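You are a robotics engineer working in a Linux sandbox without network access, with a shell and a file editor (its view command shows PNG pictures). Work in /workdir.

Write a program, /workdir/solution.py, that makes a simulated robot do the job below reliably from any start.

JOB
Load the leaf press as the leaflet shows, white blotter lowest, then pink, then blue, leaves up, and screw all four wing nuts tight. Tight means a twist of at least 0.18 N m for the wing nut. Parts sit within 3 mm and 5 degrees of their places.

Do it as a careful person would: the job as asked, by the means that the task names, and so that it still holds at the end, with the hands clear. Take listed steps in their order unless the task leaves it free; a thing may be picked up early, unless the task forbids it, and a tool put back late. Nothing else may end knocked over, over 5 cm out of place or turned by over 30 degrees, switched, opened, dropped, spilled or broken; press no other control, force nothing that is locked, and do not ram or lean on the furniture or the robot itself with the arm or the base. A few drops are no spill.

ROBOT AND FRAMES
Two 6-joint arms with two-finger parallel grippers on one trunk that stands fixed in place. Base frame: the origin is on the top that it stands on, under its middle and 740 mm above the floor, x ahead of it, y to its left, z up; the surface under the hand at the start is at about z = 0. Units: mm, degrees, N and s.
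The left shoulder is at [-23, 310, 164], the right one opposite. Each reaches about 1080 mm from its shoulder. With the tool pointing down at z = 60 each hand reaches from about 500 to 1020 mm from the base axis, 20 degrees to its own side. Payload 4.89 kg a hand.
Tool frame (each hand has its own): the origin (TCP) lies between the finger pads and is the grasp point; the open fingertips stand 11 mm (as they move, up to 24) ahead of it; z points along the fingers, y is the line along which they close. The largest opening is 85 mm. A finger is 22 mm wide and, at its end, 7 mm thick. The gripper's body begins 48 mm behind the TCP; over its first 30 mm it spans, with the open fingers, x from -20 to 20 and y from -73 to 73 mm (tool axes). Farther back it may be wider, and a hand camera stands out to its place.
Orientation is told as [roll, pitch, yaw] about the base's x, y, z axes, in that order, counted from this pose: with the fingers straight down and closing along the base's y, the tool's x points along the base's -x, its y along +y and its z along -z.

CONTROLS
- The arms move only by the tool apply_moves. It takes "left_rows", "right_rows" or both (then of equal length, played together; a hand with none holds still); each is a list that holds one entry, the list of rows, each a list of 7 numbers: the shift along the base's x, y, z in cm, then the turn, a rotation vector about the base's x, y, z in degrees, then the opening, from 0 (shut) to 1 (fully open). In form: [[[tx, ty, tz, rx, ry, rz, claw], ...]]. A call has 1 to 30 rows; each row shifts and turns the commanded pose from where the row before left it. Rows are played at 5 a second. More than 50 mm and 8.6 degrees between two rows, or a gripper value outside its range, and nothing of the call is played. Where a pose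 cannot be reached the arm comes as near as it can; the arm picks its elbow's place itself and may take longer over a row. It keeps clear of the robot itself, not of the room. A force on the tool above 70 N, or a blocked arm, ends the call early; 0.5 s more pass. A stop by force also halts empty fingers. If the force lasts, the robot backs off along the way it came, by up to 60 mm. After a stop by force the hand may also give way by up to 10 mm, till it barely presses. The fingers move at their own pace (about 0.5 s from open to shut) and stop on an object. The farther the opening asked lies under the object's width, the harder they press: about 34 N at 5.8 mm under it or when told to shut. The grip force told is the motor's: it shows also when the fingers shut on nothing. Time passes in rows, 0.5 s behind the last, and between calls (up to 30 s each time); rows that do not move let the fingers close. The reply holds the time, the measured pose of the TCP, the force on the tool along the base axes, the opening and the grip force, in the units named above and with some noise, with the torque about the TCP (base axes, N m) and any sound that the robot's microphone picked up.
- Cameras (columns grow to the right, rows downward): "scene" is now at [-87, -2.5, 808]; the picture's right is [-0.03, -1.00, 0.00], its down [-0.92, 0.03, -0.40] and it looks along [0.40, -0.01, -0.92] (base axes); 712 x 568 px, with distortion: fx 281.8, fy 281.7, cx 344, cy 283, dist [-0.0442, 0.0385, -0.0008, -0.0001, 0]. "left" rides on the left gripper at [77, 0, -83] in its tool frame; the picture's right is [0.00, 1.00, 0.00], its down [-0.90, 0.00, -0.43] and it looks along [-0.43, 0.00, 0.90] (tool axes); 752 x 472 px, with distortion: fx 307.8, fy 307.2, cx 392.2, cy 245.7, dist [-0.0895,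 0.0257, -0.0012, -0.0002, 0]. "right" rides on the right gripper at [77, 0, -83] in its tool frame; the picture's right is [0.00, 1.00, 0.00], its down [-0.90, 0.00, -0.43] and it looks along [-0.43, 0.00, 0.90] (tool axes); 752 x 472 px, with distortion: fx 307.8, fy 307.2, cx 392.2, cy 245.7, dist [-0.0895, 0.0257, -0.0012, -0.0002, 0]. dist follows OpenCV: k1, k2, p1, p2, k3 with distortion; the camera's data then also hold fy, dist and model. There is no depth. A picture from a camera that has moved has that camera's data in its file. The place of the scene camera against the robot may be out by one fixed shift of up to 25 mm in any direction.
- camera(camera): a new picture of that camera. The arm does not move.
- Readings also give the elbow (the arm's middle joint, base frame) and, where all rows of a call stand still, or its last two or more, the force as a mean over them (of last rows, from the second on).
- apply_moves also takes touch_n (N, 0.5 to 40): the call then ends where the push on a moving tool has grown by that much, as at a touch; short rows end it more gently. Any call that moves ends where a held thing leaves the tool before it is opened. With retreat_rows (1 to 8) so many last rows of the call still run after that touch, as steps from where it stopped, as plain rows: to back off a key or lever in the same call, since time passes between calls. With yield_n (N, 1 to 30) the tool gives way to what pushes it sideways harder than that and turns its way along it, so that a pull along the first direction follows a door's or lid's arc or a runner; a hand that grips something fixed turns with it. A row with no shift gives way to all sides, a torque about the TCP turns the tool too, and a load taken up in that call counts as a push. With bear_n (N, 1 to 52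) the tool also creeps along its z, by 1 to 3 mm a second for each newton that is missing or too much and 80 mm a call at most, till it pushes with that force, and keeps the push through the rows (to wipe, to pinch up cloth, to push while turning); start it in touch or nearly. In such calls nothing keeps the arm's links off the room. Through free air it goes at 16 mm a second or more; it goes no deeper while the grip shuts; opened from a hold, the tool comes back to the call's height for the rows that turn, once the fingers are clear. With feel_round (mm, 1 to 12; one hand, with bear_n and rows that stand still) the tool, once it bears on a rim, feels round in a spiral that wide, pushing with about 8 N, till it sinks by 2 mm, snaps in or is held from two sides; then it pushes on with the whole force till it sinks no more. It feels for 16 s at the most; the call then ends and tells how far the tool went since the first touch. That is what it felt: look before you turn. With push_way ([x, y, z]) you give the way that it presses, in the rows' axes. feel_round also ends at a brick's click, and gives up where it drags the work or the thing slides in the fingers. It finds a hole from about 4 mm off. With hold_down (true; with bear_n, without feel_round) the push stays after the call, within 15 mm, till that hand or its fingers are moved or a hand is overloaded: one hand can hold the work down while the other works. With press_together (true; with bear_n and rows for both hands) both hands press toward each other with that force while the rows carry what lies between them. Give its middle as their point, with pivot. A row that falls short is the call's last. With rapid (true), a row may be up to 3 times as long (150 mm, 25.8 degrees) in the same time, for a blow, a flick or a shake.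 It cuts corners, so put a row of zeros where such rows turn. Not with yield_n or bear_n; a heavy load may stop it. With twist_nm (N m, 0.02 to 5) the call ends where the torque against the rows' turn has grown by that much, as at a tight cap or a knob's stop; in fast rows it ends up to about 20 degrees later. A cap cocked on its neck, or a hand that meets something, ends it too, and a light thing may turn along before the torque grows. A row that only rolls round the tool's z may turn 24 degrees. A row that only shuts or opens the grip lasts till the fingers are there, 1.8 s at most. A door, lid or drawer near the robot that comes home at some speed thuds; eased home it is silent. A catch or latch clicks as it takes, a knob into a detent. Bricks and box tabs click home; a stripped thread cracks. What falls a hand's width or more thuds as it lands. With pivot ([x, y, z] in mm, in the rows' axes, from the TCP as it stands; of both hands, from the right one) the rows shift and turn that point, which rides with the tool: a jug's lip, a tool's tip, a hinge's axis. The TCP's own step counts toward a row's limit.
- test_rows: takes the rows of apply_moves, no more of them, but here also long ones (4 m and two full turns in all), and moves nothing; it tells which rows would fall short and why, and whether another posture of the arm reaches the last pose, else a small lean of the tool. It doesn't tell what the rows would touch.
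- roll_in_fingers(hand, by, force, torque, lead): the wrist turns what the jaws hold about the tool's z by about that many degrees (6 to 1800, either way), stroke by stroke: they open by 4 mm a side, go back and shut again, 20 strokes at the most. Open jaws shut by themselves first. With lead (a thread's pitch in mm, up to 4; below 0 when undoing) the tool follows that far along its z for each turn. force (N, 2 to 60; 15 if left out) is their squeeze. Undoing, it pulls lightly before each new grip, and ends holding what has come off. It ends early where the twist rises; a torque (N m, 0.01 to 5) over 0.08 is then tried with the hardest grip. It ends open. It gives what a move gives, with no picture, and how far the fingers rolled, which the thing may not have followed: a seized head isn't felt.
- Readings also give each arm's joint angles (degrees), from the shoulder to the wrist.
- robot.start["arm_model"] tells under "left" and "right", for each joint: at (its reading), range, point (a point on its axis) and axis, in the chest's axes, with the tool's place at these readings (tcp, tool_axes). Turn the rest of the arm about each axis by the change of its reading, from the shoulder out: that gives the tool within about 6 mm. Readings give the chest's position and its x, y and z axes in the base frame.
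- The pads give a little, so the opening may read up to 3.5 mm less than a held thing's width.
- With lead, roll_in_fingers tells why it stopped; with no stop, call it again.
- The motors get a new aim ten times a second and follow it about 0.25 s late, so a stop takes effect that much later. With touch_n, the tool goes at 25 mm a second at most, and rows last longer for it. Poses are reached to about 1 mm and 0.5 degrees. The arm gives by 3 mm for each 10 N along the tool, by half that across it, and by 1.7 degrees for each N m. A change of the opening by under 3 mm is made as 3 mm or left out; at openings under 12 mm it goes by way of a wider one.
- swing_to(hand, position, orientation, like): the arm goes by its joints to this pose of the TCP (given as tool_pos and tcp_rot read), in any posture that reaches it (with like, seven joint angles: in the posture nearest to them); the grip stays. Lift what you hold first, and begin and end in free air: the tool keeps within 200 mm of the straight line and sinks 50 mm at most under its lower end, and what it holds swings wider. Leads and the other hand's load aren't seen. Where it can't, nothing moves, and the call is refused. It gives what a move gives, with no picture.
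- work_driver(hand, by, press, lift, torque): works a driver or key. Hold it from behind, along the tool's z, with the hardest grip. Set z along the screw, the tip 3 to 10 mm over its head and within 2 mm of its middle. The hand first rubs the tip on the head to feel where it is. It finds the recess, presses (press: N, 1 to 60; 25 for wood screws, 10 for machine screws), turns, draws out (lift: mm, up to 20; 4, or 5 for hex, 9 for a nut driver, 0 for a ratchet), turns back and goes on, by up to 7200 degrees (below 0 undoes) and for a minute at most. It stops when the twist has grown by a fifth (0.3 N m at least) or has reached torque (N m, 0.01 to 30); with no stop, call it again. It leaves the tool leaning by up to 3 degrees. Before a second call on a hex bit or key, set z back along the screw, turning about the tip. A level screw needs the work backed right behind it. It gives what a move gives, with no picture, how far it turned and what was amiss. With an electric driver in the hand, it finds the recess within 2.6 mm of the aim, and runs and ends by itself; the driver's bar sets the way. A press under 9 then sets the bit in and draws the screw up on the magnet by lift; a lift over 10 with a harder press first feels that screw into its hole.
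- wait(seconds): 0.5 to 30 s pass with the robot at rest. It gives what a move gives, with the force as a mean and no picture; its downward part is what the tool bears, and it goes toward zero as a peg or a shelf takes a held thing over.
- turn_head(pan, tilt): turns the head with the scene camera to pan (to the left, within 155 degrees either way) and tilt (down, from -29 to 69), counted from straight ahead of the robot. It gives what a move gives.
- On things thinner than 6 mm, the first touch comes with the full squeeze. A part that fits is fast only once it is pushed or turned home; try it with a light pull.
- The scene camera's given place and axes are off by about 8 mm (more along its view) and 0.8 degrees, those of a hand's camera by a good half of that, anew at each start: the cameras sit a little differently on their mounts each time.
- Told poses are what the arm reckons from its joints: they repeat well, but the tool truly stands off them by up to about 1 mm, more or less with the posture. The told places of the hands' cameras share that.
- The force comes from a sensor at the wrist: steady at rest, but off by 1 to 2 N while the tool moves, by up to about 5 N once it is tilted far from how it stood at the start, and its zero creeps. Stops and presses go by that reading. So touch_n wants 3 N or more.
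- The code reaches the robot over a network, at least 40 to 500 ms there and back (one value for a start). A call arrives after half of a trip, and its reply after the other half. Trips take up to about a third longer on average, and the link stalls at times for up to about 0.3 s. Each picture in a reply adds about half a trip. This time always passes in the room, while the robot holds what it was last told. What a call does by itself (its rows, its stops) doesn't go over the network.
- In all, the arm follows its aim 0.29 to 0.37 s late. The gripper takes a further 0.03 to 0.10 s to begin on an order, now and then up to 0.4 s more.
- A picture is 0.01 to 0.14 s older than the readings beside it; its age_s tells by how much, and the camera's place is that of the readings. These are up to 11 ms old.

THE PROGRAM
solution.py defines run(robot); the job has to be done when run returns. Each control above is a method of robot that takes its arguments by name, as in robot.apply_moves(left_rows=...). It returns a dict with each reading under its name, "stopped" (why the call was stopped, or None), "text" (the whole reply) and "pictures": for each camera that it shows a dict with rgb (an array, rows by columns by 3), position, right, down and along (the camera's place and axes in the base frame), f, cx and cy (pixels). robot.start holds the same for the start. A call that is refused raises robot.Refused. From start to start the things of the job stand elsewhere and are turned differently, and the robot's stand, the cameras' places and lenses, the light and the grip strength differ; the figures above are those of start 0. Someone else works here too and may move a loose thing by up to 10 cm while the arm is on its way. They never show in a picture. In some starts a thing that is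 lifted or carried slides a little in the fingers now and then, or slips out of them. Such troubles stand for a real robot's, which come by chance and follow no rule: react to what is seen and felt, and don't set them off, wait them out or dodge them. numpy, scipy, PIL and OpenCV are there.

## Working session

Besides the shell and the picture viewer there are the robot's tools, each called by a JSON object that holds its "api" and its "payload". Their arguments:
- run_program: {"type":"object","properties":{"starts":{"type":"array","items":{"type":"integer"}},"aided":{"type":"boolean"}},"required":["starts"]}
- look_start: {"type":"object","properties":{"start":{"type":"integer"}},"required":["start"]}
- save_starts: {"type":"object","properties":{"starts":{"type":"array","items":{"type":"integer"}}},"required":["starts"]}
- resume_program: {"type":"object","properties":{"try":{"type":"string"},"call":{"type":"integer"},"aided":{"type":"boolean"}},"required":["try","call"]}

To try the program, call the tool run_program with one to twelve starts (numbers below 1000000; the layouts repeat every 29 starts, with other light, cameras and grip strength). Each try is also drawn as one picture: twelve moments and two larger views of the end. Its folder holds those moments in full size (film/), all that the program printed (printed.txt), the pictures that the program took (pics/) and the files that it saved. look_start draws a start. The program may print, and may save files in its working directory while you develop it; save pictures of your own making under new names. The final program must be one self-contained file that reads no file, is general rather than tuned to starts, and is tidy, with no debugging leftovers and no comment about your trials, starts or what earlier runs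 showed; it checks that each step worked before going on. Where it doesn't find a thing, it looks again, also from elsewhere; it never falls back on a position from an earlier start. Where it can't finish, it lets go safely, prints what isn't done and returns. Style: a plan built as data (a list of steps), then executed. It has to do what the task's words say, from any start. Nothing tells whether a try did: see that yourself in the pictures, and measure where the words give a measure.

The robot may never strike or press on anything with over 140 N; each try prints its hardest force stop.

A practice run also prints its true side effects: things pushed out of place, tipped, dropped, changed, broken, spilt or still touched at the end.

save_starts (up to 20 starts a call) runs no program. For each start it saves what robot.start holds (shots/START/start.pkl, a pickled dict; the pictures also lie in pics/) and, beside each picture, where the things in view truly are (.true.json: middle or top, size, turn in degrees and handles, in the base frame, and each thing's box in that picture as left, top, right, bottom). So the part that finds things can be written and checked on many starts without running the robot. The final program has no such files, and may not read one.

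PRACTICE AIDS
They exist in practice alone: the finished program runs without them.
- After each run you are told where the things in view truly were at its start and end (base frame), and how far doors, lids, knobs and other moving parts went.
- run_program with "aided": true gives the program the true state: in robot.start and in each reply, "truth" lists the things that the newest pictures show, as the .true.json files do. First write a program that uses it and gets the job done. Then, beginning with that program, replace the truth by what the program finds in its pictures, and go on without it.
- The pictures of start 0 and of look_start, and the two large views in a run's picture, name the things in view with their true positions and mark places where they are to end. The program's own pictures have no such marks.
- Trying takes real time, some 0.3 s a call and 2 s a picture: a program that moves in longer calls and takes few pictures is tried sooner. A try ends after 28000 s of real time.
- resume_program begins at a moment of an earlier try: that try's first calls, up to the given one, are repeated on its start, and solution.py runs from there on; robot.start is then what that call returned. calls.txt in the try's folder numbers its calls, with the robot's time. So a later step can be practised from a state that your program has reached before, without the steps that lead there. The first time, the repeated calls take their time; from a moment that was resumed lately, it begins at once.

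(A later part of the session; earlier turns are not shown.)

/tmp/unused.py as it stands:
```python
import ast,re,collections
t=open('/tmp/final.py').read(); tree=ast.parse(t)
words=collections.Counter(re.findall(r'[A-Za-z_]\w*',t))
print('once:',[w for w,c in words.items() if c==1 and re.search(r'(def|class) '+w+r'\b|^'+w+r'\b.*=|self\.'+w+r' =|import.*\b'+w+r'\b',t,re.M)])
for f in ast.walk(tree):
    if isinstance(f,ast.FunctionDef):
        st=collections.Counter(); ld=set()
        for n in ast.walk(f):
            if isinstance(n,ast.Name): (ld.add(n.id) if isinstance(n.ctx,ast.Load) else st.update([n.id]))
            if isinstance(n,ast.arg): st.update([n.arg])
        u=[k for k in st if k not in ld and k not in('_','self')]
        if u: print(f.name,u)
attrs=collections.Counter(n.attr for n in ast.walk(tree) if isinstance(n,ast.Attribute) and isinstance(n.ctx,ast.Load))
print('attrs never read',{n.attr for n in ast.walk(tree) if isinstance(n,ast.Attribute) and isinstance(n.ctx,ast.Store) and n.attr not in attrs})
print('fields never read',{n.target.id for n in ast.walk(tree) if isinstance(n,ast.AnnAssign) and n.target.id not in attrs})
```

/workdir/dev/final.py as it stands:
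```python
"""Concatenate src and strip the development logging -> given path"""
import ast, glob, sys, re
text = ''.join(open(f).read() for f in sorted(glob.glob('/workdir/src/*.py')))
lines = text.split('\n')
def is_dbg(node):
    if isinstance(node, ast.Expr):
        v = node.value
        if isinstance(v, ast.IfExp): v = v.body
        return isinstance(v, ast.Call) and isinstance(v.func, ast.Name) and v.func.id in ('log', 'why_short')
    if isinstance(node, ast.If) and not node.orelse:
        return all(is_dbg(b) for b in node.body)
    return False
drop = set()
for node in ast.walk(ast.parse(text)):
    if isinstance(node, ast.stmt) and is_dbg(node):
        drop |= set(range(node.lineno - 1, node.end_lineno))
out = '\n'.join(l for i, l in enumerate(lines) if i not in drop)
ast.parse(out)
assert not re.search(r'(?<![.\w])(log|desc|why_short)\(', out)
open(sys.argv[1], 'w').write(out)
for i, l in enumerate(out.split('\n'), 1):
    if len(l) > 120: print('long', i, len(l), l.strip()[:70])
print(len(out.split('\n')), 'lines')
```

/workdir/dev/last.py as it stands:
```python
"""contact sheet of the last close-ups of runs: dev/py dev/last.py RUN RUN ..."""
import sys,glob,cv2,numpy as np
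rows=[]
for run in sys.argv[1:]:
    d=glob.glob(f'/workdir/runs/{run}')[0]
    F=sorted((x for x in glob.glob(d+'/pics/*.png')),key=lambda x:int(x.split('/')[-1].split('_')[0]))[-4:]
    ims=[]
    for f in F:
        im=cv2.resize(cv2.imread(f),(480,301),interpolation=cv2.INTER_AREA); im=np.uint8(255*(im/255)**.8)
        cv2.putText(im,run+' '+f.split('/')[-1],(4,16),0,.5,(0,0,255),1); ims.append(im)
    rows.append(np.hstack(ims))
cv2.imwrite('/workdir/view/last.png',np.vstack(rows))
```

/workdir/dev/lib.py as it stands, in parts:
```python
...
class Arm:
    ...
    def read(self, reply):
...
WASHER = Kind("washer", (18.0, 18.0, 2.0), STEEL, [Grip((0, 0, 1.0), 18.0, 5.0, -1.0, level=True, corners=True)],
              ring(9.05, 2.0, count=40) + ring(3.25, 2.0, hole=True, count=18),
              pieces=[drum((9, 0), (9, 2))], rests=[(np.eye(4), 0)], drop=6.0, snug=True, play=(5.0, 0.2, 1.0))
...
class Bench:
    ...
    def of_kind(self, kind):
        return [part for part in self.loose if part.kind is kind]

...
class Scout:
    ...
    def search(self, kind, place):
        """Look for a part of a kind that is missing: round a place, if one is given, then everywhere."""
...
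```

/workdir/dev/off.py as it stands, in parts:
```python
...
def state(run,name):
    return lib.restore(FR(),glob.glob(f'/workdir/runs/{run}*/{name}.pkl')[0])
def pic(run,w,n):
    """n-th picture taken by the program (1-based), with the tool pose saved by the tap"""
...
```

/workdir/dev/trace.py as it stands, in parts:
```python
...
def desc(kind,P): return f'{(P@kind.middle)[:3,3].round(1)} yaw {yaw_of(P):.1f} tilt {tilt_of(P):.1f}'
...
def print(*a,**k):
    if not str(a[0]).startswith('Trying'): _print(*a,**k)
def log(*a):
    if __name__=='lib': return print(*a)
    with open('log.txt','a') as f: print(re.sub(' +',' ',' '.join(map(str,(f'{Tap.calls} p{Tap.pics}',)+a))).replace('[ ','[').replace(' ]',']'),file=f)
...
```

```bash
cd /workdir; cat > /tmp/s.py <<'E'
import re,glob,collections
R=[]
for d in sorted(glob.glob('/workdir/runs/0[67]*')+glob.glob('/workdir/runs/05[89]*')):
    try: L=open(d+'/log.txt').read().splitlines()
    except: continue
    step='';mv=None;seen=None
    for i,l in enumerate(L):
        if 'STEP' in l: step=l
        if ' move ' in l: mv=l
        if ' seen 2' in l: seen=l
        if ' gripped ' in l and 'wing nut' in step and mv:
            m=re.search(r'tilt ([\d.]+) (left|right) (-?\d+) (True|False) (\d) (\d)',mv)
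            if not m: continue
            g=l.split(); op,sq=float(g[3]),float(g[4])
            bad=any('did not close' in x for x in L[i+1:i+3])
            slip=any('slipped out' in x for x in L[i+1:i+6])
            tilt=float(re.search(r'tilt ([\d.]+)',seen)[1])
            R.append((int(m[6]),'up' if tilt<45 else 'side' if tilt<105 else 'tip',g[-1],abs(int(m[3])),'miss' if bad else 'slip' if slip else 'ok',d[-11:],l))
C=collections.defaultdict(collections.Counter)
for r in R: C[r[:4]][r[4]]+=1
for k in sorted(C): print(k,dict(C[k]))
for r in R:
    if r[2]=='True': print(r[:5],r[5],r[6])
E
python3 /tmp/s.py; cat src/55_planner.py | sed -n 1,210p
```

```text
(0, 'side', 'False', 10) {'ok': 3}
(0, 'side', 'False', 18) {'ok': 6}
(0, 'side', 'False', 25) {'ok': 2}
(0, 'side', 'False', 32) {'ok': 8}
(0, 'side', 'False', 40) {'slip': 1, 'ok': 2}
(0, 'side', 'False', 50) {'ok': 3}
(0, 'side', 'False', 58) {'ok': 1}
(0, 'side', 'True', 32) {'ok': 17, 'slip': 3}
(0, 'side', 'True', 40) {'ok': 28, 'miss': 5, 'slip': 2}
(0, 'side', 'True', 50) {'ok': 4}
(0, 'side', 'True', 58) {'ok': 2, 'miss': 1}
(0, 'tip', 'False', 0) {'ok': 1}
(0, 'tip', 'False', 10) {'ok': 2}
(0, 'tip', 'False', 50) {'ok': 2}
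(0, 'tip', 'True', 40) {'ok': 1}
(0, 'tip', 'True', 50) {'ok': 1}
(0, 'up', 'False', 0) {'ok': 73, 'slip': 1}
(0, 'up', 'False', 10) {'ok': 8}
(0, 'up', 'False', 32) {'ok': 1}
(0, 'up', 'False', 40) {'miss': 1}
(1, 'side', 'False', 0) {'ok': 1}
(1, 'side', 'False', 10) {'ok': 8}
(1, 'side', 'False', 18) {'slip': 3, 'ok': 3}
(1, 'side', 'False', 25) {'ok': 2}
(1, 'side', 'False', 40) {'miss': 6, 'ok': 3}
(1, 'side', 'False', 50) {'miss': 2}
(1, 'side', 'False', 58) {'miss': 4, 'ok': 2}
(1, 'side', 'True', 0) {'ok': 2}
(0, 'side', 'True', 40, 'ok') 058_start13 789 p166 gripped 32.0 27.4 [-0.3 -1.5 4.3] [1.2 -1. -0.2] True
(0, 'side', 'True', 32, 'ok') 058_start13 988 p186 gripped 31.2 23.7 [0.4 2.5 9.3] [1.4 -0.6 -0.2] True
(0, 'side', 'True', 32, 'ok') 058_start13 1160 p202 gripped 31.5 23.9 [-1.4 -0.3 5.1] [0.1 -0.2 0.] True
(0, 'side', 'True', 40, 'ok') 058_start13 1314 p217 gripped 31.5 25.6 [-3.6 -1.3 6.3] [-0.7 0.1 -0.2] True
(0, 'side', 'True', 40, 'miss') 058_start39 775 p144 gripped 27.4 0.0 [-0.2 2.5 2.] [-0.3 0.4 -0.2] True
(0, 'side', 'True', 40, 'ok') 058_start39 815 p152 gripped 31.3 19.0 [-1.2 1.6 2.9] [-0. -0.5 -0.5] True
(0, 'side', 'True', 32, 'ok') 059_start30 573 p128 gripped 31.6 18.9 [0.2 -0.1 3.3] [0. -0. -0.6] True
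(0, 'side', 'True', 32, 'ok') 059_start30 730 p141 gripped 31.6 18.4 [-0.1 3.4 4.3] [0.6 0.8 -0.5] True
(1, 'side', 'True', 0, 'ok') 059_start30 894 p154 gripped 11.6 17.5 [0.1 -0.3 3.7] [0.3 0.8 -0.8] True
(0, 'side', 'True', 40, 'ok') 059_start30 951 p164 gripped 31.3 17.5 [0.9 1. 2.9] [0.1 0.1 -0.7] True
(0, 'side', 'True', 32, 'ok') /060_start1 207 p43 gripped 31.6 20.2 [2.4 3.3 7.2] [1.2 0.3 -0.4] True
(0, 'side', 'True', 50, 'ok') /060_start1 255 p52 gripped 32.0 21.6 [2.5 -0.2 4.5] [0. -0.5 -0.7] True
(1, 'side', 'True', 0, 'ok') /060_start1 316 p63 gripped 11.9 16.6 [0.6 1.4 3.6] [0.6 -0.1 -0.4] True
(0, 'side', 'True', 32, 'ok') /060_start1 338 p66 gripped 31.6 20.9 [3.4 0.5 2.6] [0.4 -0.1 -0.5] True
(0, 'side', 'True', 50, 'ok') 060_start17 127 p27 gripped 31.1 18.4 [1.1 -1.2 2.1] [0.9 -0.5 -0.8] True
(0, 'side', 'True', 40, 'ok') 060_start17 182 p36 gripped 31.4 18.9 [-1.5 0. 2.8] [0.6 0.4 -0.8] True
(0, 'side', 'True', 58, 'ok') 060_start17 283 p53 gripped 31.4 19.2 [-1.7 4.6 10.5] [-0.1 0.9 -0.7] True
(0, 'side', 'True', 50, 'ok') 061_start17 442 p18 gripped 31.4 18.2 [0.7 -1.6 3.2] [1.1 -1. -0.8] True
(0, 'side', 'True', 32, 'ok') 062_start49 621 p137 gripped 31.2 16.4 [0.3 -1.5 6.] [0.3 -0.5 -0.4] True
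(0, 'side', 'True', 58, 'ok') 062_start49 1102 p207 gripped 31.6 15.8 [4.3 1.5 2.4] [0.3 1.1 -0.7] True
(0, 'tip', 'True', 40, 'ok') 062_start54 556 p124 gripped 32.0 18.7 [2.6 0.6 4.8] [1.1 0.4 -0.7] True
(0, 'side', 'True', 32, 'ok') 062_start54 765 p150 gripped 31.7 19.1 [1.6 -1.3 3.2] [0.6 -0.3 -0.5] True
(0, 'side', 'True', 40, 'ok') 062_start54 957 p170 gripped 31.7 19.3 [1.3 -1.2 2.8] [0.5 -0.4 -0.6] True
(0, 'side', 'True', 40, 'ok') 062_start54 1140 p188 gripped 30.8 19.2 [-1.7 -0.6 2.9] [0.3 0.4 -0.5] True
(0, 'side', 'True', 32, 'slip') 063_start38 691 p144 gripped 31.3 20.4 [-0.1 0.8 0.2] [-0.3 0.1 -0.4] True
(0, 'side', 'True', 40, 'ok') 063_start38 717 p149 gripped 31.3 20.6 [-2.7 -0.4 5.1] [-0.3 0.4 -0.4] True
(0, 'side', 'True', 40, 'ok') 063_start38 874 p164 gripped 31.3 20.7 [-1. 1.6 4.8] [0.7 -0.8 -0.5] True
(0, 'side', 'True', 32, 'ok') 063_start38 1052 p180 gripped 31.6 20.7 [-1.3 2.5 6.9] [0.6 0.6 -0.6] True
(0, 'side', 'True', 40, 'ok') 063_start38 1241 p201 gripped 31.6 21.0 [-0.4 -0.2 3.7] [0.6 -0.7 -0.4] True
(0, 'side', 'True', 32, 'slip') 063_start51 764 p155 gripped 31.2 20.1 [0.7 0.1 7.9] [0.2 -0.1 0.] True
(0, 'side', 'True', 50, 'ok') 063_start51 883 p176 gripped 31.5 21.6 [-2.6 3. 3.] [-0.3 0.2 -0.3] True
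(0, 'side', 'True', 32, 'ok') 063_start51 1047 p190 gripped 31.2 20.9 [0.3 -1.7 4.5] [0.4 -0.3 -0.6] True
(0, 'side', 'True', 40, 'ok') 063_start51 1752 p287 gripped 31.5 20.6 [3. -1.6 8.6] [0.8 0.1 -0.4] True
(0, 'side', 'True', 40, 'ok') 064_start36 865 p168 gripped 31.6 18.2 [-2.9 -0.2 9.6] [1.7 0.1 -0.6] True
(0, 'side', 'True', 40, 'slip') 064_start36 1038 p188 gripped 31.6 18.9 [5.1 -1.9 1.7] [0. 0.8 -0.3] True
(0, 'side', 'True', 32, 'ok') 064_start36 1081 p196 gripped 31.2 18.4 [-3.5 -1.8 5.4] [0.4 -0.1 -0.2] True
(0, 'side', 'True', 40, 'ok') 064_start56 730 p139 gripped 31.7 18.2 [-0.9 0.7 3.] [0.7 -0.8 -0.4] True
(0, 'side', 'True', 32, 'ok') 066_start56 242 p35 gripped 31.7 18.5 [2. -0.8 6.6] [1.3 0. -0.4] True
(0, 'side', 'True', 40, 'ok') 069_start63 594 p123 gripped 31.7 16.8 [2. 1.2 5.6] [0.6 0.2 -1.] True
(0, 'side', 'True', 40, 'ok') 069_start63 899 p149 gripped 31.7 20.3 [2.7 3.1 1.8] [-0. 0.5 -0.7] True
(0, 'side', 'True', 40, 'ok') 069_start63 1053 p162 gripped 31.2 20.2 [1.9 1.4 5.7] [0.9 -0.6 -0.9] True
(0, 'side', 'True', 40, 'ok') 069_start70 566 p123 gripped 31.6 20.1 [1.1 1. 4.1] [1.1 0.7 -1.1] True
(0, 'side', 'True', 40, 'slip') 069_start70 1065 p169 gripped 31.2 20.1 [2.1 0.3 3.3] [0.4 0.4 -1.3] True
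(0, 'side', 'True', 32, 'slip') 069_start70 1235 p205 gripped 31.2 18.6 [3.5 1.9 3.1] [1.5 1.8 -0.7] True
(0, 'side', 'True', 32, 'ok') 070_start43 542 p119 gripped 32.0 18.6 [-0.2 0.5 2.5] [-0.1 -0.5 -0.6] True
(0, 'side', 'True', 40, 'ok') 070_start43 711 p136 gripped 32.0 18.9 [0.3 1.2 2.] [0.1 -0.7 -0.8] True
(0, 'side', 'True', 32, 'ok') 070_start43 870 p149 gripped 31.4 18.1 [2.7 1.8 1.7] [0.9 -0.4 -0.8] True
(0, 'side', 'True', 40, 'ok') 070_start48 622 p132 gripped 31.5 18.5 [-0.4 -1.7 2.9] [0.4 -0.7 -0.7] True
(0, 'side', 'True', 40, 'ok') 070_start48 809 p150 gripped 31.5 18.5 [0.2 1. 2.9] [0.4 0.4 -0.8] True
(0, 'side', 'True', 32, 'ok') 070_start48 1121 p176 gripped 31.5 18.0 [0.5 0.9 3.2] [-0.4 -0.6 -0.6] True
(0, 'side', 'True', 40, 'miss') 071_start32 855 p146 gripped 16.3 0.1 [-1.8 -0.3 1.7] [-0.2 -0.2 -0.1] True
(0, 'tip', 'True', 50, 'ok') 071_start32 880 p151 gripped 31.9 17.5 [-2.1 -3.1 6.7] [-0.2 0.5 -0.8] True
(0, 'side', 'True', 40, 'ok') 071_start32 1043 p166 gripped 31.5 20.5 [-1.5 1.6 4.] [0. 0.3 -0.6] True
(0, 'side', 'True', 32, 'ok') 071_start35 708 p152 gripped 31.8 20.4 [-1.3 -0.8 4.4] [0.3 -0.8 -0.7] True
(0, 'side', 'True', 40, 'ok') 071_start35 1051 p183 gripped 31.5 20.1 [-0.1 0. 4.4] [0.8 -0.3 -0.7] True
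(0, 'side', 'True', 32, 'ok') 071_start35 1206 p196 gripped 31.1 20.6 [1.7 0.7 2.8] [0.2 0.8 -0.4] True
(0, 'side', 'True', 40, 'ok') 072_start52 823 p157 gripped 31.5 19.2 [0.9 1.6 2.8] [-0.2 -0.4 -0.5] True
(0, 'side', 'True', 40, 'ok') 072_start52 982 p172 gripped 31.5 19.5 [2.4 3.5 5.8] [-0. -0.2 -0.7] True
(0, 'side', 'True', 58, 'miss') 072_start52 1188 p191 gripped 18.4 0.1 [2.7 -1. 4.2] [-3.8 3.1 -0.1] True
(0, 'side', 'True', 40, 'ok') 072_start52 1214 p196 gripped 31.5 19.0 [0. -1.6 6.7] [-0.4 1.1 -0.7] True
(0, 'side', 'True', 40, 'ok') 072_start53 624 p133 gripped 31.2 17.8 [3. -2.1 4.6] [-0.2 -0.4 -0.4] True
(0, 'side', 'True', 40, 'ok') 072_start53 781 p148 gripped 31.5 18.3 [2.4 2.3 3.7] [0.9 -0.3 -0.6] True
(0, 'side', 'True', 40, 'miss') 072_start53 940 p163 gripped 18.1 0.1 [1.8 0.3 1.2] [0.6 -0.9 0.1] True
(0, 'side', 'True', 40, 'miss') 072_start53 1167 p189 gripped 17.3 0.0 [1.4 -0.3 8.7] [1.2 -2. -0.1] True
(0, 'side', 'True', 40, 'miss') 072_start53 1193 p194 gripped 18.1 0.0 [2.2 1.3 8.] [2.3 -0.8 0.1] True
(0, 'side', 'True', 40, 'ok') 072_start53 1215 p199 gripped 31.5 18.4 [0.3 1.1 4.2] [2.2 -0.2 -0.4] True

# ------------------------------------------------------------------------ choosing the grasps

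LEANS = (0, 10, -10, 18, -18, 25, -25, 32, -32, 40, -40, 50, -50, 58, -58)
RELEASE_OPENING = 8.0   # by which the fingers open to let go
CLEAR_OF_WINGS = 43.0   # the opening with which the fingers pass round a nut


@dataclass
class Hold:
    """One hand's way of taking a part from where it lies."""
    arm: Arm
    grip: Grip
    spin: float
    lean: float
    tool: np.ndarray = None     # the tool's pose in the part's frame, as it takes the part
    carrying: np.ndarray = None     # and once the fingers have closed
    width: float = 0.0
    grounded: bool = False      # the fingertips have to go right down to the floor
    cost: float = 0.0
    room: float = None          # what the arm's lack of room adds to the cost, once that is known

    @property
    def opening(self):
        return self.width + self.grip.spare


@dataclass
class Move:
    """Taking a part to a seat in the press or, on its way there, to a clear spot."""
    hold: Hold
    target: np.ndarray          # the part's pose; a seat's is in the press's frame
    stops: int                  # how often it is yet to be set down on the table, this time included


def centred(pose, grip):
    """A part's pose in the tool once the fingers have closed on it: in their middle, and square to them."""
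    axis, point = pose[:3, :3] @ grip.axis, apply(pose, grip.point)
    if grip.level and not grip.axis[2]:
        axis = pose[:3, 2]
        aligned = axis if grip.slants[0] else unit(axis * (1, 0, 1))
    else:
        aligned = unit(axis * (0, 1, 0))
    spin = unit(np.cross(axis, aligned)) * np.degrees(np.arccos(min(axis @ aligned, 1)))
    return shift(*point * (1, 0, 1)) @ turn(spin) @ shift(*-point) @ pose


def leaning_cost(pose):
    lean = 180 - tilt_of(pose)
    return np.inf if lean > 63 else 0.4 * lean + lean ** 2 / 100


class Planner:
    def __init__(self, rig, bench):
        self.rig, self.bench = rig, bench
        self.refused = []       # tool poses that an arm turned out not to manage
        self.chance = np.random.default_rng(0)

    def room_cost(self, arm, poses, opening, boxes, guard=GUARD):
        """How awkward it is to lower a hand to each of these poses; infinite if it cannot be done."""
        if any(other is arm and max(np.divide(gap(pose, poses[0]), (25, 14))) < 1 for other, pose in self.refused):
            return np.inf
        joints = []
        for pose in poses:
            for raised in (pose, self.rig.raised(pose, 25), shift(z=25) @ self.rig.lifted(pose, opening)):
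                joints.append(arm.solve(raised))
                if joints[-1] is None:
                    return np.inf
        joints = np.array(joints)
        if np.abs(np.diff(joints[:, 5])).max() > 180:
            return np.inf
        own, free, radii = arm.clearance(joints, opening, None, boxes, guard=guard)
        spare = (free - 0.15 * (radii - 3.8)).min(0)
        if own.min() < 0 or spare.min() < -0.1:
            return np.inf
        own = min(own.min(), self.rig.best_parking(arm, joints, opening, guard)[1])
        if own < 0:
            return np.inf
        return (2 * max(0, 50 - guard - own) + 0.4 * max(0, 10 - spare[radii > 7].min()) ** 2
                + max(0, 35 - joints[:, 2].min()) + max(0, np.abs(joints[:, 5]).max() - 150))

    def shaped(self, part, hold, boxes, lenience=0.0):
        """The hold worked out for where the part lies, or None if the fingers cannot get at it so."""
        grip, point = hold.grip, apply(part.pose, hold.grip.point)
        if part.kind.round or hold.spin == 0:
            closing = (part.pose @ turn(Z * hold.spin))[:3, :3] @ grip.axis
        else:
            closing = -part.pose[:3, :3] @ grip.axis
        slant, width = abs(closing[2]), grip.width
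        if not grip.slants[0] <= slant <= grip.slants[1] or grip.axis[2] and point[2] < part.middle()[2] - 3:
            return None
        if grip.level:
            closing = unit(closing * (1, 1, 0))
            point = point - slant * width / 2 * Z * (not part.kind.round and not grip.axis[2])
            width = width * np.sqrt(1 - slant ** 2) + part.kind.size[2] * slant if grip.slants[0] else width
        down = unit(closing[2] * closing - Z)
        pose = np.eye(4)
        pose[:3, :3] = np.stack([np.cross(closing, down), closing, down], 1) @ turn(Y * hold.lean)[:3, :3]
        sine, cosine = abs(np.sin(np.radians(hold.lean))), np.cos(np.radians(hold.lean))
        tips = np.concatenate([fingertips(width + more) for more in np.linspace(0, grip.spare, 3)])
        dip = grip.dip
        for _ in range(3):
            inset = np.clip(0.55 * dip / sine, 0, FINGER_WIDTH / 2) if sine else FINGER_WIDTH / 2
            inset = 0.6 if grip.corners and dip < 4 else inset
            depth = (dip - inset * sine) / cosine
            on_pad = np.sign(pose[2, 0]) * (inset - FINGER_WIDTH / 2) * X + (tip_reach(width) - depth) * Z
            pose[:3, 3] = point - pose[:3, :3] @ on_pad
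            points = apply(pose, tips)
            too_low = (self.bench.floor(points, boxes) + 0.5 - points[:, 2]).max()
            if too_low < 0.05:
                break
            dip -= too_low
        if too_low > 0.3 or depth < grip.least - lenience or grip.corners and dip < 4 and not 12 < abs(hold.lean) < 45:
            return None
        cost = (grip.cost + 8 * (grip.dip - dip) + leaning_cost(pose) + abs(hold.lean) * part.kind.size[0] / 80
                + 60 * slant + 12 * (hold.arm.parking is not None))
        return replace(hold, tool=inverse(part.pose) @ pose, carrying=inverse(centred(inverse(pose) @ part.pose, grip)),
                       width=width, cost=cost, room=None, grounded=dip < 3)

    def holds(self, part, boxes, leans=LEANS):
        """Every way in which fingers can take a part."""
        spins = np.arange(0, 360, 30) + self.chance.uniform(0, 30) * part.strayed if part.kind.round else (0, 180)
        found = [self.shaped(part, Hold(*choice), boxes)
                 for choice in itertools.product(self.rig.arms, part.kind.grips, spins, leans)]
        return list(filter(None, found))

    def room_to_take(self, part, hold, boxes):
        if hold.room is None:
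            hold.room = self.room_cost(hold.arm, [part.pose @ hold.tool], hold.opening, boxes)
        return hold.room

    def release(self, width, pose, boxes):
        """How far over its place a part has to be let go, so that the fingertips stay clear."""
        points = apply(pose, np.concatenate([fingertips(width), fingertips(width + RELEASE_OPENING)]))
        return max(0.0, (self.bench.floor(points, boxes) + 0.3 - points[:, 2]).max())

    def placing_cost(self, kind, hold, target, stops, boxes):
        pose = target @ hold.carrying
        drop = self.release(hold.width, pose, boxes)
        if drop > max(kind.drop, 3.5 * bool(stops)) or kind is NUT and not stops and tilt_of(pose) < 164:
            return np.inf
        opening = hold.width + RELEASE_OPENING
        return 3 * drop + self.room_cost(hold.arm, [shift(z=drop) @ pose], opening, boxes, SAFE_GUARD)

    def best_move(self, part, holds, targets, stops, boxes):
        """The cheapest pair of a hold and a target; the targets differ only in their yaw."""
        best, least = None, np.inf
        frame = np.eye(4) if stops else self.bench.press.pose
        holds = [hold for hold in holds if stops or not hold.grip.rough]
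        costs = [hold.cost + leaning_cost(targets[0] @ hold.carrying) for hold in holds]
        for fixed, hold in sorted(zip(costs, holds), key=lambda entry: entry[0]):
            for target in targets:
                if fixed >= least - 5 or fixed + self.room_to_take(part, hold, boxes) >= least - 5:
                    break
                cost = fixed + hold.room + self.placing_cost(part.kind, hold, frame @ target, stops, boxes)
                if cost < least:
                    best, least = Move(hold, target, stops), cost
        return best

    def next_move(self, part, seats, most=2, holds=None, boxes=None):
        """The move to one of the seats or else the first move of a way there, with at most so many stops."""
        kind = part.kind
        boxes = boxes or self.bench.boxes(part)
        holds = holds or self.holds(part, boxes, LEANS[:1] if kind is NUT and not most else LEANS)
        holds = [hold for hold in holds if part.strayed or not hold.grip.rough]
        move = self.best_move(part, holds, seats, 0, boxes)
        if move or not most:
            return move
        near = (part.middle() + self.bench.press.middle()) / 2
        spots = self.bench.clear_spots(kind, near, part)
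        for stops in range(1, most + 1):
            for attitude, spot in itertools.product(kind.stagings(part.pose)[:stops], spots):
                targets = [pose @ attitude for pose in spot]
                for _ in range(3):
                    move = targets and self.best_move(part, holds, targets, stops, boxes)
                    if not move:
                        break
                    if self.next_move(Part(kind, kind.settled(move.target)), seats, stops - 1, boxes=boxes):
                        return move
                    targets = [target for target in targets if gap(target, move.target)[1] > 45]
        return None

    def clear_ways(self, part, boxes):
        """Level shifts along which a part can slide freely, with its pose after each; the roomiest end first."""
        bench, points = self.bench, apply(part.pose, part.kind.bearings())
        limits = np.maximum(bench.floor(points, boxes), points[:, 2].min()) + 2
        lying = flat(*part.pose[:3, 3], yaw_of(part.pose)) if part.kind.large else part.pose
        upright = [(shift(z=-middle[2, 3]) @ middle, size) for middle, size in boxes]

        def room_at(places):
            to_feet = np.linalg.norm(places[:, None, :2] - self.rig.feet[:, :2], axis=-1) - (95, 125, 125)
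            return min(box_distance(places * (1, 1, 0), upright).min(), to_feet.min(), 60)
        least = min(room_at(points) + 5, 10)
        found = []
        for heading, whim in zip(circle(10.0, 0, 16), self.chance.normal(0, 4, 16)):
            for way in itertools.takewhile(lambda way: np.all(bench.floor(points + way, boxes) < limits),
                                           np.outer(range(1, 13), heading)):
                ends = apply(shift(*way) @ lying, part.kind.bearings())
                floor, room, length = bench.floor(ends, boxes), room_at(ends), np.linalg.norm(way)
                if length > 25 and room >= least and 60 < ends[:, 0].min() and ends[:, 0].max() < LEAFLET_FOOT - 30:
                    pose = shift(*way[:2], (floor - ends[:, 2]).max()) @ lying
                    found.append((room - 2 * np.ptp(floor) - 0.1 * length + whim, way, pose))
        return [entry[1:] for entry in sorted(found, key=lambda entry: -entry[0])]

    def drags(self, part, way):
        """Poses (cost, pose) of shut fingers that stand on a part, and the shift that takes it along a way."""
        if part.kind.large:
            tops = apply(part.pose, np.outer((0, 0.25, -0.25), X) * part.kind.size + part.kind.size[2] * Z)
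        else:
            top = np.append(part.middle()[:2], apply(part.pose, part.kind.points())[:, 2].max())
```

```bash
cd /workdir; python3 dev/final.py /tmp/final.py; python3 /tmp/unused.py; wc /tmp/final.py
```

```text
2422 lines
once: ['numpy', '__post_init__', '__str__', '__call__']
attrs never read set()
fields never read set()
  2421  15642 125572 /tmp/final.py
```

{"api": "run_program", "payload": {"starts": [47,50]}}

```text
start 47: the program ran to its end; ended at 4973 s after 2486 calls; force stops 0; side effects: none; picture: runs/073_start47/film.png
truly, at the start (base frame, mm): leaf press base middle [326.0, 259.0, 34.0], turned 133.0 degrees; end stop middle [276.0, 472.0, 29.0], turned -96.0 degrees; end stop middle [230.0, 453.0, 29.0], turned -96.0 degrees; ivy blotter middle [393.0, 457.0, 16.0], turned -6.0 degrees; drying card middle [425.0, -158.0, 16.0], turned 0.0 degrees; fern blotter middle [412.0, 632.0, 16.0], turned -6.0 degrees; drying card middle [425.0, 18.0, 16.0], turned 0.0 degrees; willow blotter middle [403.0, 545.0, 16.0], turned -6.0 degrees; drying card middle [425.0, -70.0, 16.0], turned 0.0 degrees; pressing plate middle [266.0, 602.0, 19.0], turned -96.0 degrees; clamp batten middle [257.0, -210.0, 11.0], turned -57.0 degrees; clamp batten middle [72.0, -101.0, 6.0], turned -62.0 degrees; wide washer middle [205.0, 672.0, 15.0], turned -96.0 degrees; wide washer middle [200.0, 622.0, 15.0], turned -96.0 degrees; wide washer middle [194.0, 572.0, 15.0], turned -96.0 degrees; wide washer middle [189.0, 522.0, 15.0], turned -96.0 degrees
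truly, at the end (base frame, mm): leaf press base middle [326.0, 259.0, 34.0], turned 133.0 degrees; end stop middle [386.0, 196.0, 25.0], turned 96.0 degrees; end stop middle [267.0, 321.0, 25.0], turned -146.0 degrees; ivy blotter middle [327.0, 259.0, 15.0], turned 133.0 degrees; drying card middle [327.0, 259.0, 32.0], turned 134.0 degrees; fern blotter middle [327.0, 259.0, 22.0], turned 133.0 degrees; drying card middle [326.0, 259.0, 19.0], turned 134.0 degrees; willow blotter middle [326.0, 259.0, 29.0], turned -46.0 degrees; drying card middle [327.0, 258.0, 26.0], turned 134.0 degrees; pressing plate middle [326.0, 259.0, 39.0], turned -47.0 degrees; clamp batten middle [360.0, 223.0, 49.0], turned 43.0 degrees; clamp batten middle [292.0, 295.0, 49.0], turned -136.0 degrees; wide washer middle [316.0, 318.0, 56.0], turned 126.0 degrees; wide washer middle [385.0, 245.0, 56.0], turned 129.0 degrees; wide washer middle [268.0, 272.0, 56.0], turned 156.0 degrees; wing nut middle [309.0, -23.0, 12.0], turned -122.0 degrees
GAVE UP 17 place: washer at (-50.0, 33.0), 56 mm up

start 50: the program ran to its end; ended at 2081 s after 1323 calls; force stops 0; side effects: none; picture: runs/073_start50/film.png
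truly, at the start (base frame, mm): leaf press base middle [239.0, 232.0, 34.0], turned 130.0 degrees; ivy blotter middle [401.0, 467.0, 16.0], turned 1.0 degrees; drying card middle [425.0, -158.0, 16.0], turned 0.0 degrees; fern blotter middle [399.0, 643.0, 16.0], turned 1.0 degrees; drying card middle [425.0, 18.0, 16.0], turned 0.0 degrees; willow blotter middle [400.0, 555.0, 16.0], turned 1.0 degrees; drying card middle [425.0, -70.0, 16.0], turned 0.0 degrees; pressing plate middle [257.0, 595.0, 19.0], turned -89.0 degrees; clamp batten middle [184.0, -83.0, 11.0], turned 156.0 degrees; clamp batten middle [334.0, -254.0, 6.0], turned -2.0 degrees; wing nut middle [305.0, -42.0, 13.0], turned 35.0 degrees; wing nut middle [202.0, 50.0, 13.0], turned -96.0 degrees; wing nut middle [126.0, 48.0, 7.0], turned 103.0 degrees; wing nut middle [277.0, 15.0, 13.0], turned 153.0 degrees; leaflet middle [631.0, 237.0, 133.0], turned -90.0 degrees; parts board middle [355.0, -70.0, 7.0], turned -90.0 degrees
truly, at the end (base frame, mm): leaf press base middle [251.0, 244.0, 34.0], turned 127.0 degrees; end stop middle [198.0, 312.0, 25.0], turned -177.0 degrees; ivy blotter middle [250.0, 245.0, 15.0], turned 127.0 degrees; fern blotter middle [251.0, 243.0, 22.0], turned 128.0 degrees; drying card middle [251.0, 244.0, 26.0], turned 127.0 degrees; pressing plate middle [251.0, 243.0, 39.0], turned -53.0 degrees; clamp batten middle [221.0, 284.0, 49.0], turned -143.0 degrees; clamp batten middle [282.0, 205.0, 49.0], turned 37.0 degrees; wide washer middle [255.0, 185.0, 56.0], turned 119.0 degrees; wide washer middle [246.0, 303.0, 56.0], turned 135.0 degrees; wide washer middle [307.0, 224.0, 56.0], turned 132.0 degrees; wide washer middle [194.0, 264.0, 56.0],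 turned 158.0 degrees; wing nut middle [255.0, 184.0, 66.0], turned 98.0 degrees; wing nut middle [194.0, 264.0, 66.0], turned 95.0 degrees; wing nut middle [307.0, 225.0, 66.0], turned 96.0 degrees; wing nut middle [246.0, 304.0, 66.0], turned 93.0 degrees
ALL DONE
```

```bash
cd /workdir; grep -n "STEP 1[4-8]" runs/073_start47/log.txt; awk '/STEP 17/{f=1} f' runs/073_start47/log.txt | grep -v "refit\| press " | cut -c1-170 | head -230
```

```text
216:463 p100 STEP 14 place: washer at (50.0, 33.0), 56 mm up
576:681 p158 STEP 15 place: washer at (-50.0, -33.0), 56 mm up
592:709 p164 STEP 16 place: washer at (50.0, -33.0), 56 mm up
608:740 p170 STEP 17 place: washer at (-50.0, 33.0), 56 mm up
740 p170 STEP 17 place: washer at (-50.0, 33.0), 56 mm up
791 p186 candidate washer 0.7 None
794 p187 candidate washer 0.7 None
794 p187 candidate washer 0.7 None
800 p189 candidate washer 0.7 None
803 p190 candidate washer 0.7 None
803 p190 candidate washer 0.7 None
809 p192 candidate washer 0.7 None
812 p193 candidate washer 0.7 None
812 p193 candidate washer 0.7 None
812 p193 TROUBLE no washer was found that a hand can take
850 p205 candidate washer 0.7 None
854 p206 candidate washer 0.7 None
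854 p206 candidate washer 0.7 None
860 p208 candidate washer 0.7 None
864 p209 candidate washer 0.7 None
864 p209 candidate washer 0.7 None
870 p211 candidate washer 0.7 None
873 p212 candidate washer 0.7 None
873 p212 candidate washer 0.7 None
876 p213 TROUBLE no washer was found that a hand can take
934 p231 candidate washer 0.7 None
938 p232 candidate washer 0.7 None
938 p232 candidate washer 0.7 None
944 p234 candidate washer 0.7 None
947 p235 candidate washer 0.7 None
947 p235 candidate washer 0.7 None
953 p237 candidate washer 0.7 None
957 p238 candidate washer 0.7 None
957 p238 candidate washer 0.7 None
960 p239 TROUBLE no washer was found that a hand can take
1013 p255 candidate washer 0.7 None
1017 p256 candidate washer 0.7 None
1017 p256 candidate washer 0.7 None
1023 p258 candidate washer 0.7 None
1026 p259 candidate washer 0.7 None
1026 p259 candidate washer 0.7 None
1032 p261 candidate washer 0.7 None
1035 p262 candidate washer 0.7 None
1035 p262 candidate washer 0.7 None
1038 p263 TROUBLE no washer was found that a hand can take
1078 p275 candidate washer 0.7 None
1082 p276 candidate washer 0.7 None
1082 p276 candidate washer 0.7 None
1089 p278 candidate washer 0.7 None
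1093 p279 candidate washer 0.7 None
1093 p279 candidate washer 0.7 None
1100 p281 candidate washer 0.7 None
1104 p282 candidate washer 0.7 None
1104 p282 candidate washer 0.7 None
1107 p283 TROUBLE no washer was found that a hand can take
1165 p301 candidate washer 0.71 [188.3 532.3 13.9] yaw 0.0 tilt 1.2
1168 p302 move [188.3 532.3 13.9] yaw 0.0 tilt 1.2 left 32 False 0 0
1173 p303 seen 1 [188.4 531.4 13.8] yaw 0.1 tilt 1.0 q 0.93 s 1.00 c 0.97
1176 p304 seen 2 [188.8 530.5 10.9] yaw 0.1 tilt 1.1 q 0.57 s 1.00 c 0.76
1181 p304 weak 13.6 0.2
1182 p304 weak 11.6 1.9
1183 p304 weak 8.5 4.7
1184 p304 gripped 1.7 21.1 [3.1 3.1 11.9] [1.4 2.3 1.5] True
1190 p305 held [0. 0. 0. 0. 0. 0.] 0.00 [0. 0. 0. 0. 0. 0.] 0.00
1190 p305 TROUBLE the washer cannot be put there as it sits in the hand
1194 p306 held [0. 0. 0. 0. 0. 0.] 0.00 [0. 0. 0. 0. 0. 0.] 0.00
1198 p306 touch [0. 0. 5.6] [0.5 1.6 1.]
1199 p306 touch [0. 0. 5.6] [0.5 1. 1.5]
1205 p307 move [121. 534. 1.] yaw -0.0 tilt 0.0 left -32 True 0 0
1211 p308 seen 1 [122.2 534. 1.] yaw -0.0 tilt 0.1 q 0.43 s 1.00 c 1.00
1211 p308 TROUBLE the washer is not where it was
1217 p310 candidate washer 0.7 None
1220 p311 candidate washer 0.7 None
1220 p311 candidate washer 0.7 None
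1225 p312 candidate washer 0.7 None
1225 p312 candidate washer 0.7 None
1228 p313 candidate washer 0.7 None
1228 p313 candidate washer 0.7 None
1231 p314 candidate washer 0.7 None
1231 p314 candidate washer 0.7 None
1287 p330 candidate washer 0.7 None
1290 p331 candidate washer 0.7 None
1290 p331 candidate washer 0.7 None
1296 p333 candidate washer 0.7 None
1300 p334 candidate washer 0.7 None
1300 p334 candidate washer 0.7 None
1303 p335 TROUBLE no washer was found that a hand can take
1343 p347 candidate washer 0.7 None
1347 p348 candidate washer 0.7 None
1347 p348 candidate washer 0.7 None
1353 p350 candidate washer 0.7 None
1357 p351 candidate washer 0.7 None
1357 p351 candidate washer 0.7 None
1363 p353 candidate washer 0.7 None
1366 p354 candidate washer 0.7 None
1366 p354 candidate washer 0.7 None
1369 p355 TROUBLE no washer was found that a hand can take
1427 p373 candidate washer 0.7 None
1431 p374 candidate washer 0.7 None
1431 p374 candidate washer 0.7 None
1437 p376 candidate washer 0.7 None
1440 p377 candidate washer 0.7 None
1440 p377 candidate washer 0.7 None
1446 p379 candidate washer 0.7 None
1449 p380 candidate washer 0.7 None
1449 p380 candidate washer 0.7 None
1452 p381 TROUBLE no washer was found that a hand can take
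1505 p397 candidate washer 0.7 None
1508 p398 candidate washer 0.7 None
1508 p398 candidate washer 0.7 None
1514 p400 candidate washer 0.7 None
1517 p401 candidate washer 0.7 None
1517 p401 candidate washer 0.7 None
1520 p402 TROUBLE no washer was found that a hand can take
1560 p414 candidate washer 0.7 None
1564 p415 candidate washer 0.7 None
1564 p415 candidate washer 0.7 None
1570 p417 candidate washer 0.7 None
1574 p418 candidate washer 0.7 None
1574 p418 candidate washer 0.7 None
1580 p420 candidate washer 0.7 None
1583 p421 candidate washer 0.7 None
1583 p421 candidate washer 0.7 None
1586 p422 TROUBLE no washer was found that a hand can take
1644 p440 candidate washer 0.7 None
1647 p441 candidate washer 0.7 None
1647 p441 candidate washer 0.7 None
1653 p443 candidate washer 0.7 None
1656 p444 candidate washer 0.7 None
1656 p444 candidate washer 0.7 None
1662 p446 candidate washer 0.7 None
1665 p447 candidate washer 0.7 None
1665 p447 candidate washer 0.7 None
1668 p448 TROUBLE no washer was found that a hand can take
1721 p464 candidate washer 0.7 None
1724 p465 candidate washer 0.7 None
1724 p465 candidate washer 0.7 None
1730 p467 candidate washer 0.7 None
1733 p468 candidate washer 0.7 None
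1733 p468 candidate washer 0.7 None
1739 p470 candidate washer 0.7 None
1743 p471 candidate washer 0.7 None
1743 p471 candidate washer 0.7 None
1746 p472 TROUBLE no washer was found that a hand can take
1787 p484 candidate washer 0.7 None
1791 p485 candidate washer 0.7 None
1791 p485 candidate washer 0.7 None
1797 p487 candidate washer 0.7 None
1801 p488 candidate washer 0.7 None
1801 p488 candidate washer 0.7 None
1807 p490 candidate washer 0.7 None
1810 p491 candidate washer 0.7 None
1810 p491 candidate washer 0.7 None
1813 p492 TROUBLE no washer was found that a hand can take
1871 p510 candidate washer 0.7 None
1875 p511 candidate washer 0.7 None
1875 p511 candidate washer 0.7 None
1881 p513 candidate washer 0.7 None
1884 p514 candidate washer 0.7 None
1884 p514 candidate washer 0.7 None
1890 p516 candidate washer 0.7 None
1893 p517 candidate washer 0.7 None
1893 p517 candidate washer 0.7 None
1896 p518 TROUBLE no washer was found that a hand can take
1949 p534 candidate washer 0.7 None
1953 p535 candidate washer 0.7 None
1953 p535 candidate washer 0.7 None
1959 p537 candidate washer 0.7 None
1967 p539 candidate washer 0.7 None
1970 p540 candidate washer 0.7 None
1970 p540 candidate washer 0.7 None
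1973 p541 TROUBLE no washer was found that a hand can take
2013 p553 candidate washer 0.7 None
2017 p554 candidate washer 0.7 None
2017 p554 candidate washer 0.7 None
2023 p556 candidate washer 0.7 None
2026 p557 candidate washer 0.7 None
2026 p557 candidate washer 0.7 None
2032 p559 candidate washer 0.7 None
2035 p560 candidate washer 0.7 None
2035 p560 candidate washer 0.7 None
2038 p561 TROUBLE no washer was found that a hand can take
2094 p579 candidate washer 0.7 None
2097 p580 candidate washer 0.7 None
2097 p580 candidate washer 0.7 None
2106 p582 candidate washer 0.7 None
2110 p583 candidate washer 0.7 None
2110 p583 candidate washer 0.7 None
2116 p585 candidate washer 0.7 None
2120 p586 candidate washer 0.7 None
2120 p586 candidate washer 0.7 None
2123 p587 TROUBLE no washer was found that a hand can take
2176 p603 candidate washer 0.7 None
2180 p604 candidate washer 0.7 None
2180 p604 candidate washer 0.7 None
2186 p606 candidate washer 0.7 None
2189 p607 candidate washer 0.7 None
2189 p607 candidate washer 0.7 None
2195 p609 candidate washer 0.7 None
2198 p610 candidate washer 0.7 None
2198 p610 candidate washer 0.7 None
2201 p611 TROUBLE no washer was found that a hand can take
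2241 p623 candidate washer 0.7 None
2244 p624 candidate washer 0.7 None
2244 p624 candidate washer 0.7 None
2252 p626 candidate washer 0.7 None
2256 p627 candidate washer 0.7 None
2256 p627 candidate washer 0.7 None
2259 p628 TROUBLE no washer was found that a hand can take
2317 p646 candidate washer 0.7 None
2321 p647 candidate washer 0.7 None
2321 p647 candidate washer 0.7 None
2327 p649 candidate washer 0.7 None
2331 p650 candidate washer 0.7 None
2331 p650 candidate washer 0.7 None
2337 p652 candidate washer 0.7 None
2340 p653 candidate washer 0.7 None
2340 p653 candidate washer 0.7 None
2343 p654 TROUBLE no washer was found that a hand can take
2394 p670 candidate washer 0.7 None
2397 p671 candidate washer 0.7 None
2397 p671 candidate washer 0.7 None
2403 p673 candidate washer 0.7 None
2406 p674 candidate washer 0.7 None
2406 p674 candidate washer 0.7 None
2414 p676 candidate washer 0.7 None
2419 p677 TROUBLE no washer was found that a hand can take
2459 p689 candidate washer 0.7 None
2463 p690 candidate washer 0.7 None
2463 p690 candidate washer 0.7 None
2469 p692 candidate washer 0.7 None
2472 p693 candidate washer 0.7 None
2472 p693 candidate washer 0.7 None
2478 p695 candidate washer 0.7 None
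```

```bash
cd /workdir; grep -n "found\|candidate" runs/073_start47/log.txt | head -8; awk '/STEP 14/{f=1} /STEP 17/{f=0} f' runs/073_start47/log.txt | grep -v "refit\| press " | cut -c1-170 | head -130; cat > /tmp/v.py <<'E'
from off import *
w=state('073_start47','s14')
print([desc(p.kind,p.pose) for p in w.bench.of_kind(WASHER)])
ims=[]
for n in (101,102,103,104,105,106):
    p=pic('073_start47',w,n)
    im=cv2.imread(p.file); im=np.uint8(255*(im/255)**.8); cv2.putText(im,str(n),(10,30),0,1,(0,0,255),2); ims.append(im)
cv2.imwrite('/workdir/view/a.png',np.vstack([np.hstack(ims[i:i+2]) for i in (0,2,4)]))
E
dev/py /tmp/v.py
```

```text
12:95 p22 found {}
235:480 p104 candidate washer 0.7 None
249:484 p105 candidate washer 0.7 None
263:484 p105 candidate washer 0.7 None
274:489 p106 candidate washer 0.72 [188.3 524.4 14.] yaw 0.0 tilt 0.8
297:507 p111 candidate washer 0.72 [188.4 523.9 15.3] yaw 0.0 tilt 1.6
325:532 p116 candidate washer 0.7 None
337:535 p117 candidate washer 0.7 None
463 p100 STEP 14 place: washer at (50.0, 33.0), 56 mm up
463 p100 move [189.6 522.3 15.1] yaw -0.0 tilt 0.4 left -18 False 0 0
467 p101 seen 1 [190.5 521.6 15.1] yaw 0.1 tilt 0.8 q 1.00 s 1.00 c 0.95
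470 p102 seen 2 [190.6 521.6 15.] yaw -0.0 tilt 0.6 q 0.81 s 1.00 c 0.95
472 p102 gripped 16.3 16.2 [-0.2 0.3 4.2] [0.3 0.2 1.5] False
473 p102 stopped: stopped in row 3 (left hand): the held thing left the tool; the commanded pose is now the measured one 13.3 0.1
473 p102 TROUBLE the washer slipped out of the left hand
480 p104 candidate washer 0.7 None
484 p105 candidate washer 0.7 None
484 p105 candidate washer 0.7 None
489 p106 candidate washer 0.72 [188.3 524.4 14.] yaw 0.0 tilt 0.8
492 p107 move [188.3 524.4 14.] yaw 0.0 tilt 0.8 left -25 False 0 0
497 p108 seen 1 [188.3 523. 15.2] yaw 0.0 tilt 1.6 q 0.55 s 1.00 c 0.89
500 p109 seen 2 [188.5 523.5 15.4] yaw -0.0 tilt 3.2 q 0.31 s 1.00 c 0.91
500 p109 TROUBLE the washer is not where it was
507 p111 candidate washer 0.72 [188.4 523.9 15.3] yaw 0.0 tilt 1.6
510 p112 move [188.4 523.9 15.3] yaw 0.0 tilt 1.6 left 25 False 0 0
515 p113 seen 1 [188.7 524.1 15.4] yaw -0.1 tilt 2.5 q 1.00 s 1.00 c 0.93
518 p114 seen 2 [188.8 524.2 15.6] yaw -0.2 tilt 3.7 q 0.83 s 1.00 c 0.93
520 p114 weak 12.9 0.2
521 p114 weak 11.6 3.4
522 p114 weak 9.2 5.8
523 p114 weak 6.1 5.3
523 p114 gripped 6.1 5.3 [2.2 -0.4 8.6] [1.2 0.5 1.8] False
524 p114 TROUBLE the fingers did not close on the washer
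532 p116 candidate washer 0.7 None
535 p117 candidate washer 0.7 None
535 p117 candidate washer 0.7 None
540 p118 candidate washer 0.71 [189. 532.2 17.6] yaw 0.0 tilt 0.2
543 p119 move [189. 532.2 17.6] yaw 0.0 tilt 0.2 left -18 False 0 0
548 p120 seen 1 [190. 532.7 15.1] yaw 0.0 tilt 0.5 q 0.36 s 1.00 c 0.88
548 p120 TROUBLE the washer is not where it was
554 p122 candidate washer 0.7 None
557 p123 candidate washer 0.7 None
557 p123 candidate washer 0.7 None
562 p124 candidate washer 0.7 None
562 p124 candidate washer 0.7 None
565 p125 candidate washer 0.7 None
565 p125 candidate washer 0.7 None
569 p126 candidate washer 0.7 None
569 p126 candidate washer 0.7 None
629 p144 candidate washer 0.7 None
633 p145 candidate washer 0.7 None
633 p145 candidate washer 0.7 None
639 p147 candidate washer 0.7 None
642 p148 candidate washer 0.7 None
642 p148 candidate washer 0.7 None
648 p150 candidate washer 0.7 None
651 p151 candidate washer 0.7 None
651 p151 candidate washer 0.7 None
654 p152 move [194.9 571.9 15.1] yaw -0.0 tilt 0.4 left 18 False 0 0
659 p153 seen 1 [195. 572.5 15.1] yaw 0.0 tilt 0.3 q 1.00 s 1.00 c 1.00
662 p154 seen 2 [194.8 572.5 14.8] yaw 0.0 tilt 0.7 q 1.00 s 1.00 c 1.00
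664 p154 gripped 18.0 16.5 [0. 0.3 0.2] [-0.2 0. -0.] False
668 p155 held [-0.3 0.5 -0. -1.1 0. 0.] 0.87 [-0.2 0.6 0.7 0.6 0. 0.] 0.86
671 p156 held [-0.2 0.2 0. 2.5 -0. -0.] 0.91 [0.3 0.2 -0.1 -2.5 -0. -0.] 0.89
672 p156 lined [-0.1 -0.1 -0.3] [0.5 1. -0.2]
675 p157 held [-0.3 0.5 -0. 3.2 0. 0.] 0.95 [0.6 0.5 0. -3.6 -0. -0.] 0.95
676 p157 sunk -0.0 drop 4.4
680 p158 placed [50.1 32.6 57.6] yaw 120.0 tilt 0.2 q 0.91 s 1.00 c 1.00
681 p158 1257s saved s15
681 p158 STEP 15 place: washer at (-50.0, -33.0), 56 mm up
681 p158 move [200.3 621.9 15.] yaw -0.0 tilt 0.1 left -10 False 0 0
687 p159 seen 1 [200. 622.1 15.1] yaw 0.0 tilt 0.8 q 1.00 s 1.00 c 1.00
690 p160 seen 2 [200. 621.9 14.6] yaw -0.0 tilt 1.2 q 0.98 s 1.00 c 0.97
692 p160 gripped 17.7 18.5 [0.2 0.9 0.3] [0.1 0.5 0.5] False
696 p161 held [1. -0.1 -0. 1.2 0. 0.] 0.95 [-0.8 -0. -0.1 -0.9 0. -0.] 0.93
699 p162 held [-0.2 -0.6 -0. 0.3 0. 0.] 0.95 [-0.3 -0.6 0.7 -0.4 0. -0.] 0.95
700 p162 lined [-0.4 0. 0.1] [-0.5 -1.2 0.2]
703 p163 held [0.4 -0.3 -0. 0.2 0. -0.] 0.91 [-0.3 -0.3 0.1 -0.2 0. -0.] 0.91
704 p163 sunk -0.2 drop 4.1
708 p164 placed [-50.9 -32.1 57.1] yaw 90.0 tilt 0.3 q 0.93 s 1.00 c 0.99
709 p164 1306s saved s16
709 p164 STEP 16 place: washer at (50.0, -33.0), 56 mm up
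709 p164 move [205.5 671.5 15.] yaw -0.0 tilt 0.2 left 0 False 0 0
714 p165 seen 1 [205.3 671.7 15.1] yaw 0.0 tilt 0.7 q 1.00 s 1.00 c 1.00
717 p166 seen 2 [205.2 671.5 14.7] yaw -0.0 tilt 1.4 q 1.00 s 1.00 c 0.94
722 p166 gripped 16.3 16.4 [-0.6 0.6 -0.1] [0.8 0.4 0.3] False
726 p167 held [1.2 -0. -0. -3.8 0. -0.] 0.99 [-0.9 -0. -0.5 3.7 0. 0.] 0.99
729 p168 held [0.1 -0.1 0. -0.4 -0. 0.] 0.83 [0.1 -0.1 -0.3 0.6 -0. -0.] 0.83
731 p168 lined [-0.1 -0.2 -0.4] [0.8 -0.6 0.]
734 p169 held [0. -0. 0. -0.5 -0. -0.] 0.83 [0.2 -0. -0.3 0.6 -0. -0.] 0.81
735 p169 sunk -0.7 drop 5.0
739 p170 placed [49.9 -32.5 57.3] yaw 90.0 tilt 0.3 q 0.97 s 1.00 c 0.99
740 p170 1353s saved s17
['[189.6 522.3  15.1] yaw -0.0 tilt 0.4', '[194.9 571.9  15.1] yaw -0.0 tilt 0.4', '[205.5 671.5  15. ] yaw -0.0 tilt 0.2', '[200.3 621.9  15. ] yaw -0.0 tilt 0.1']
```

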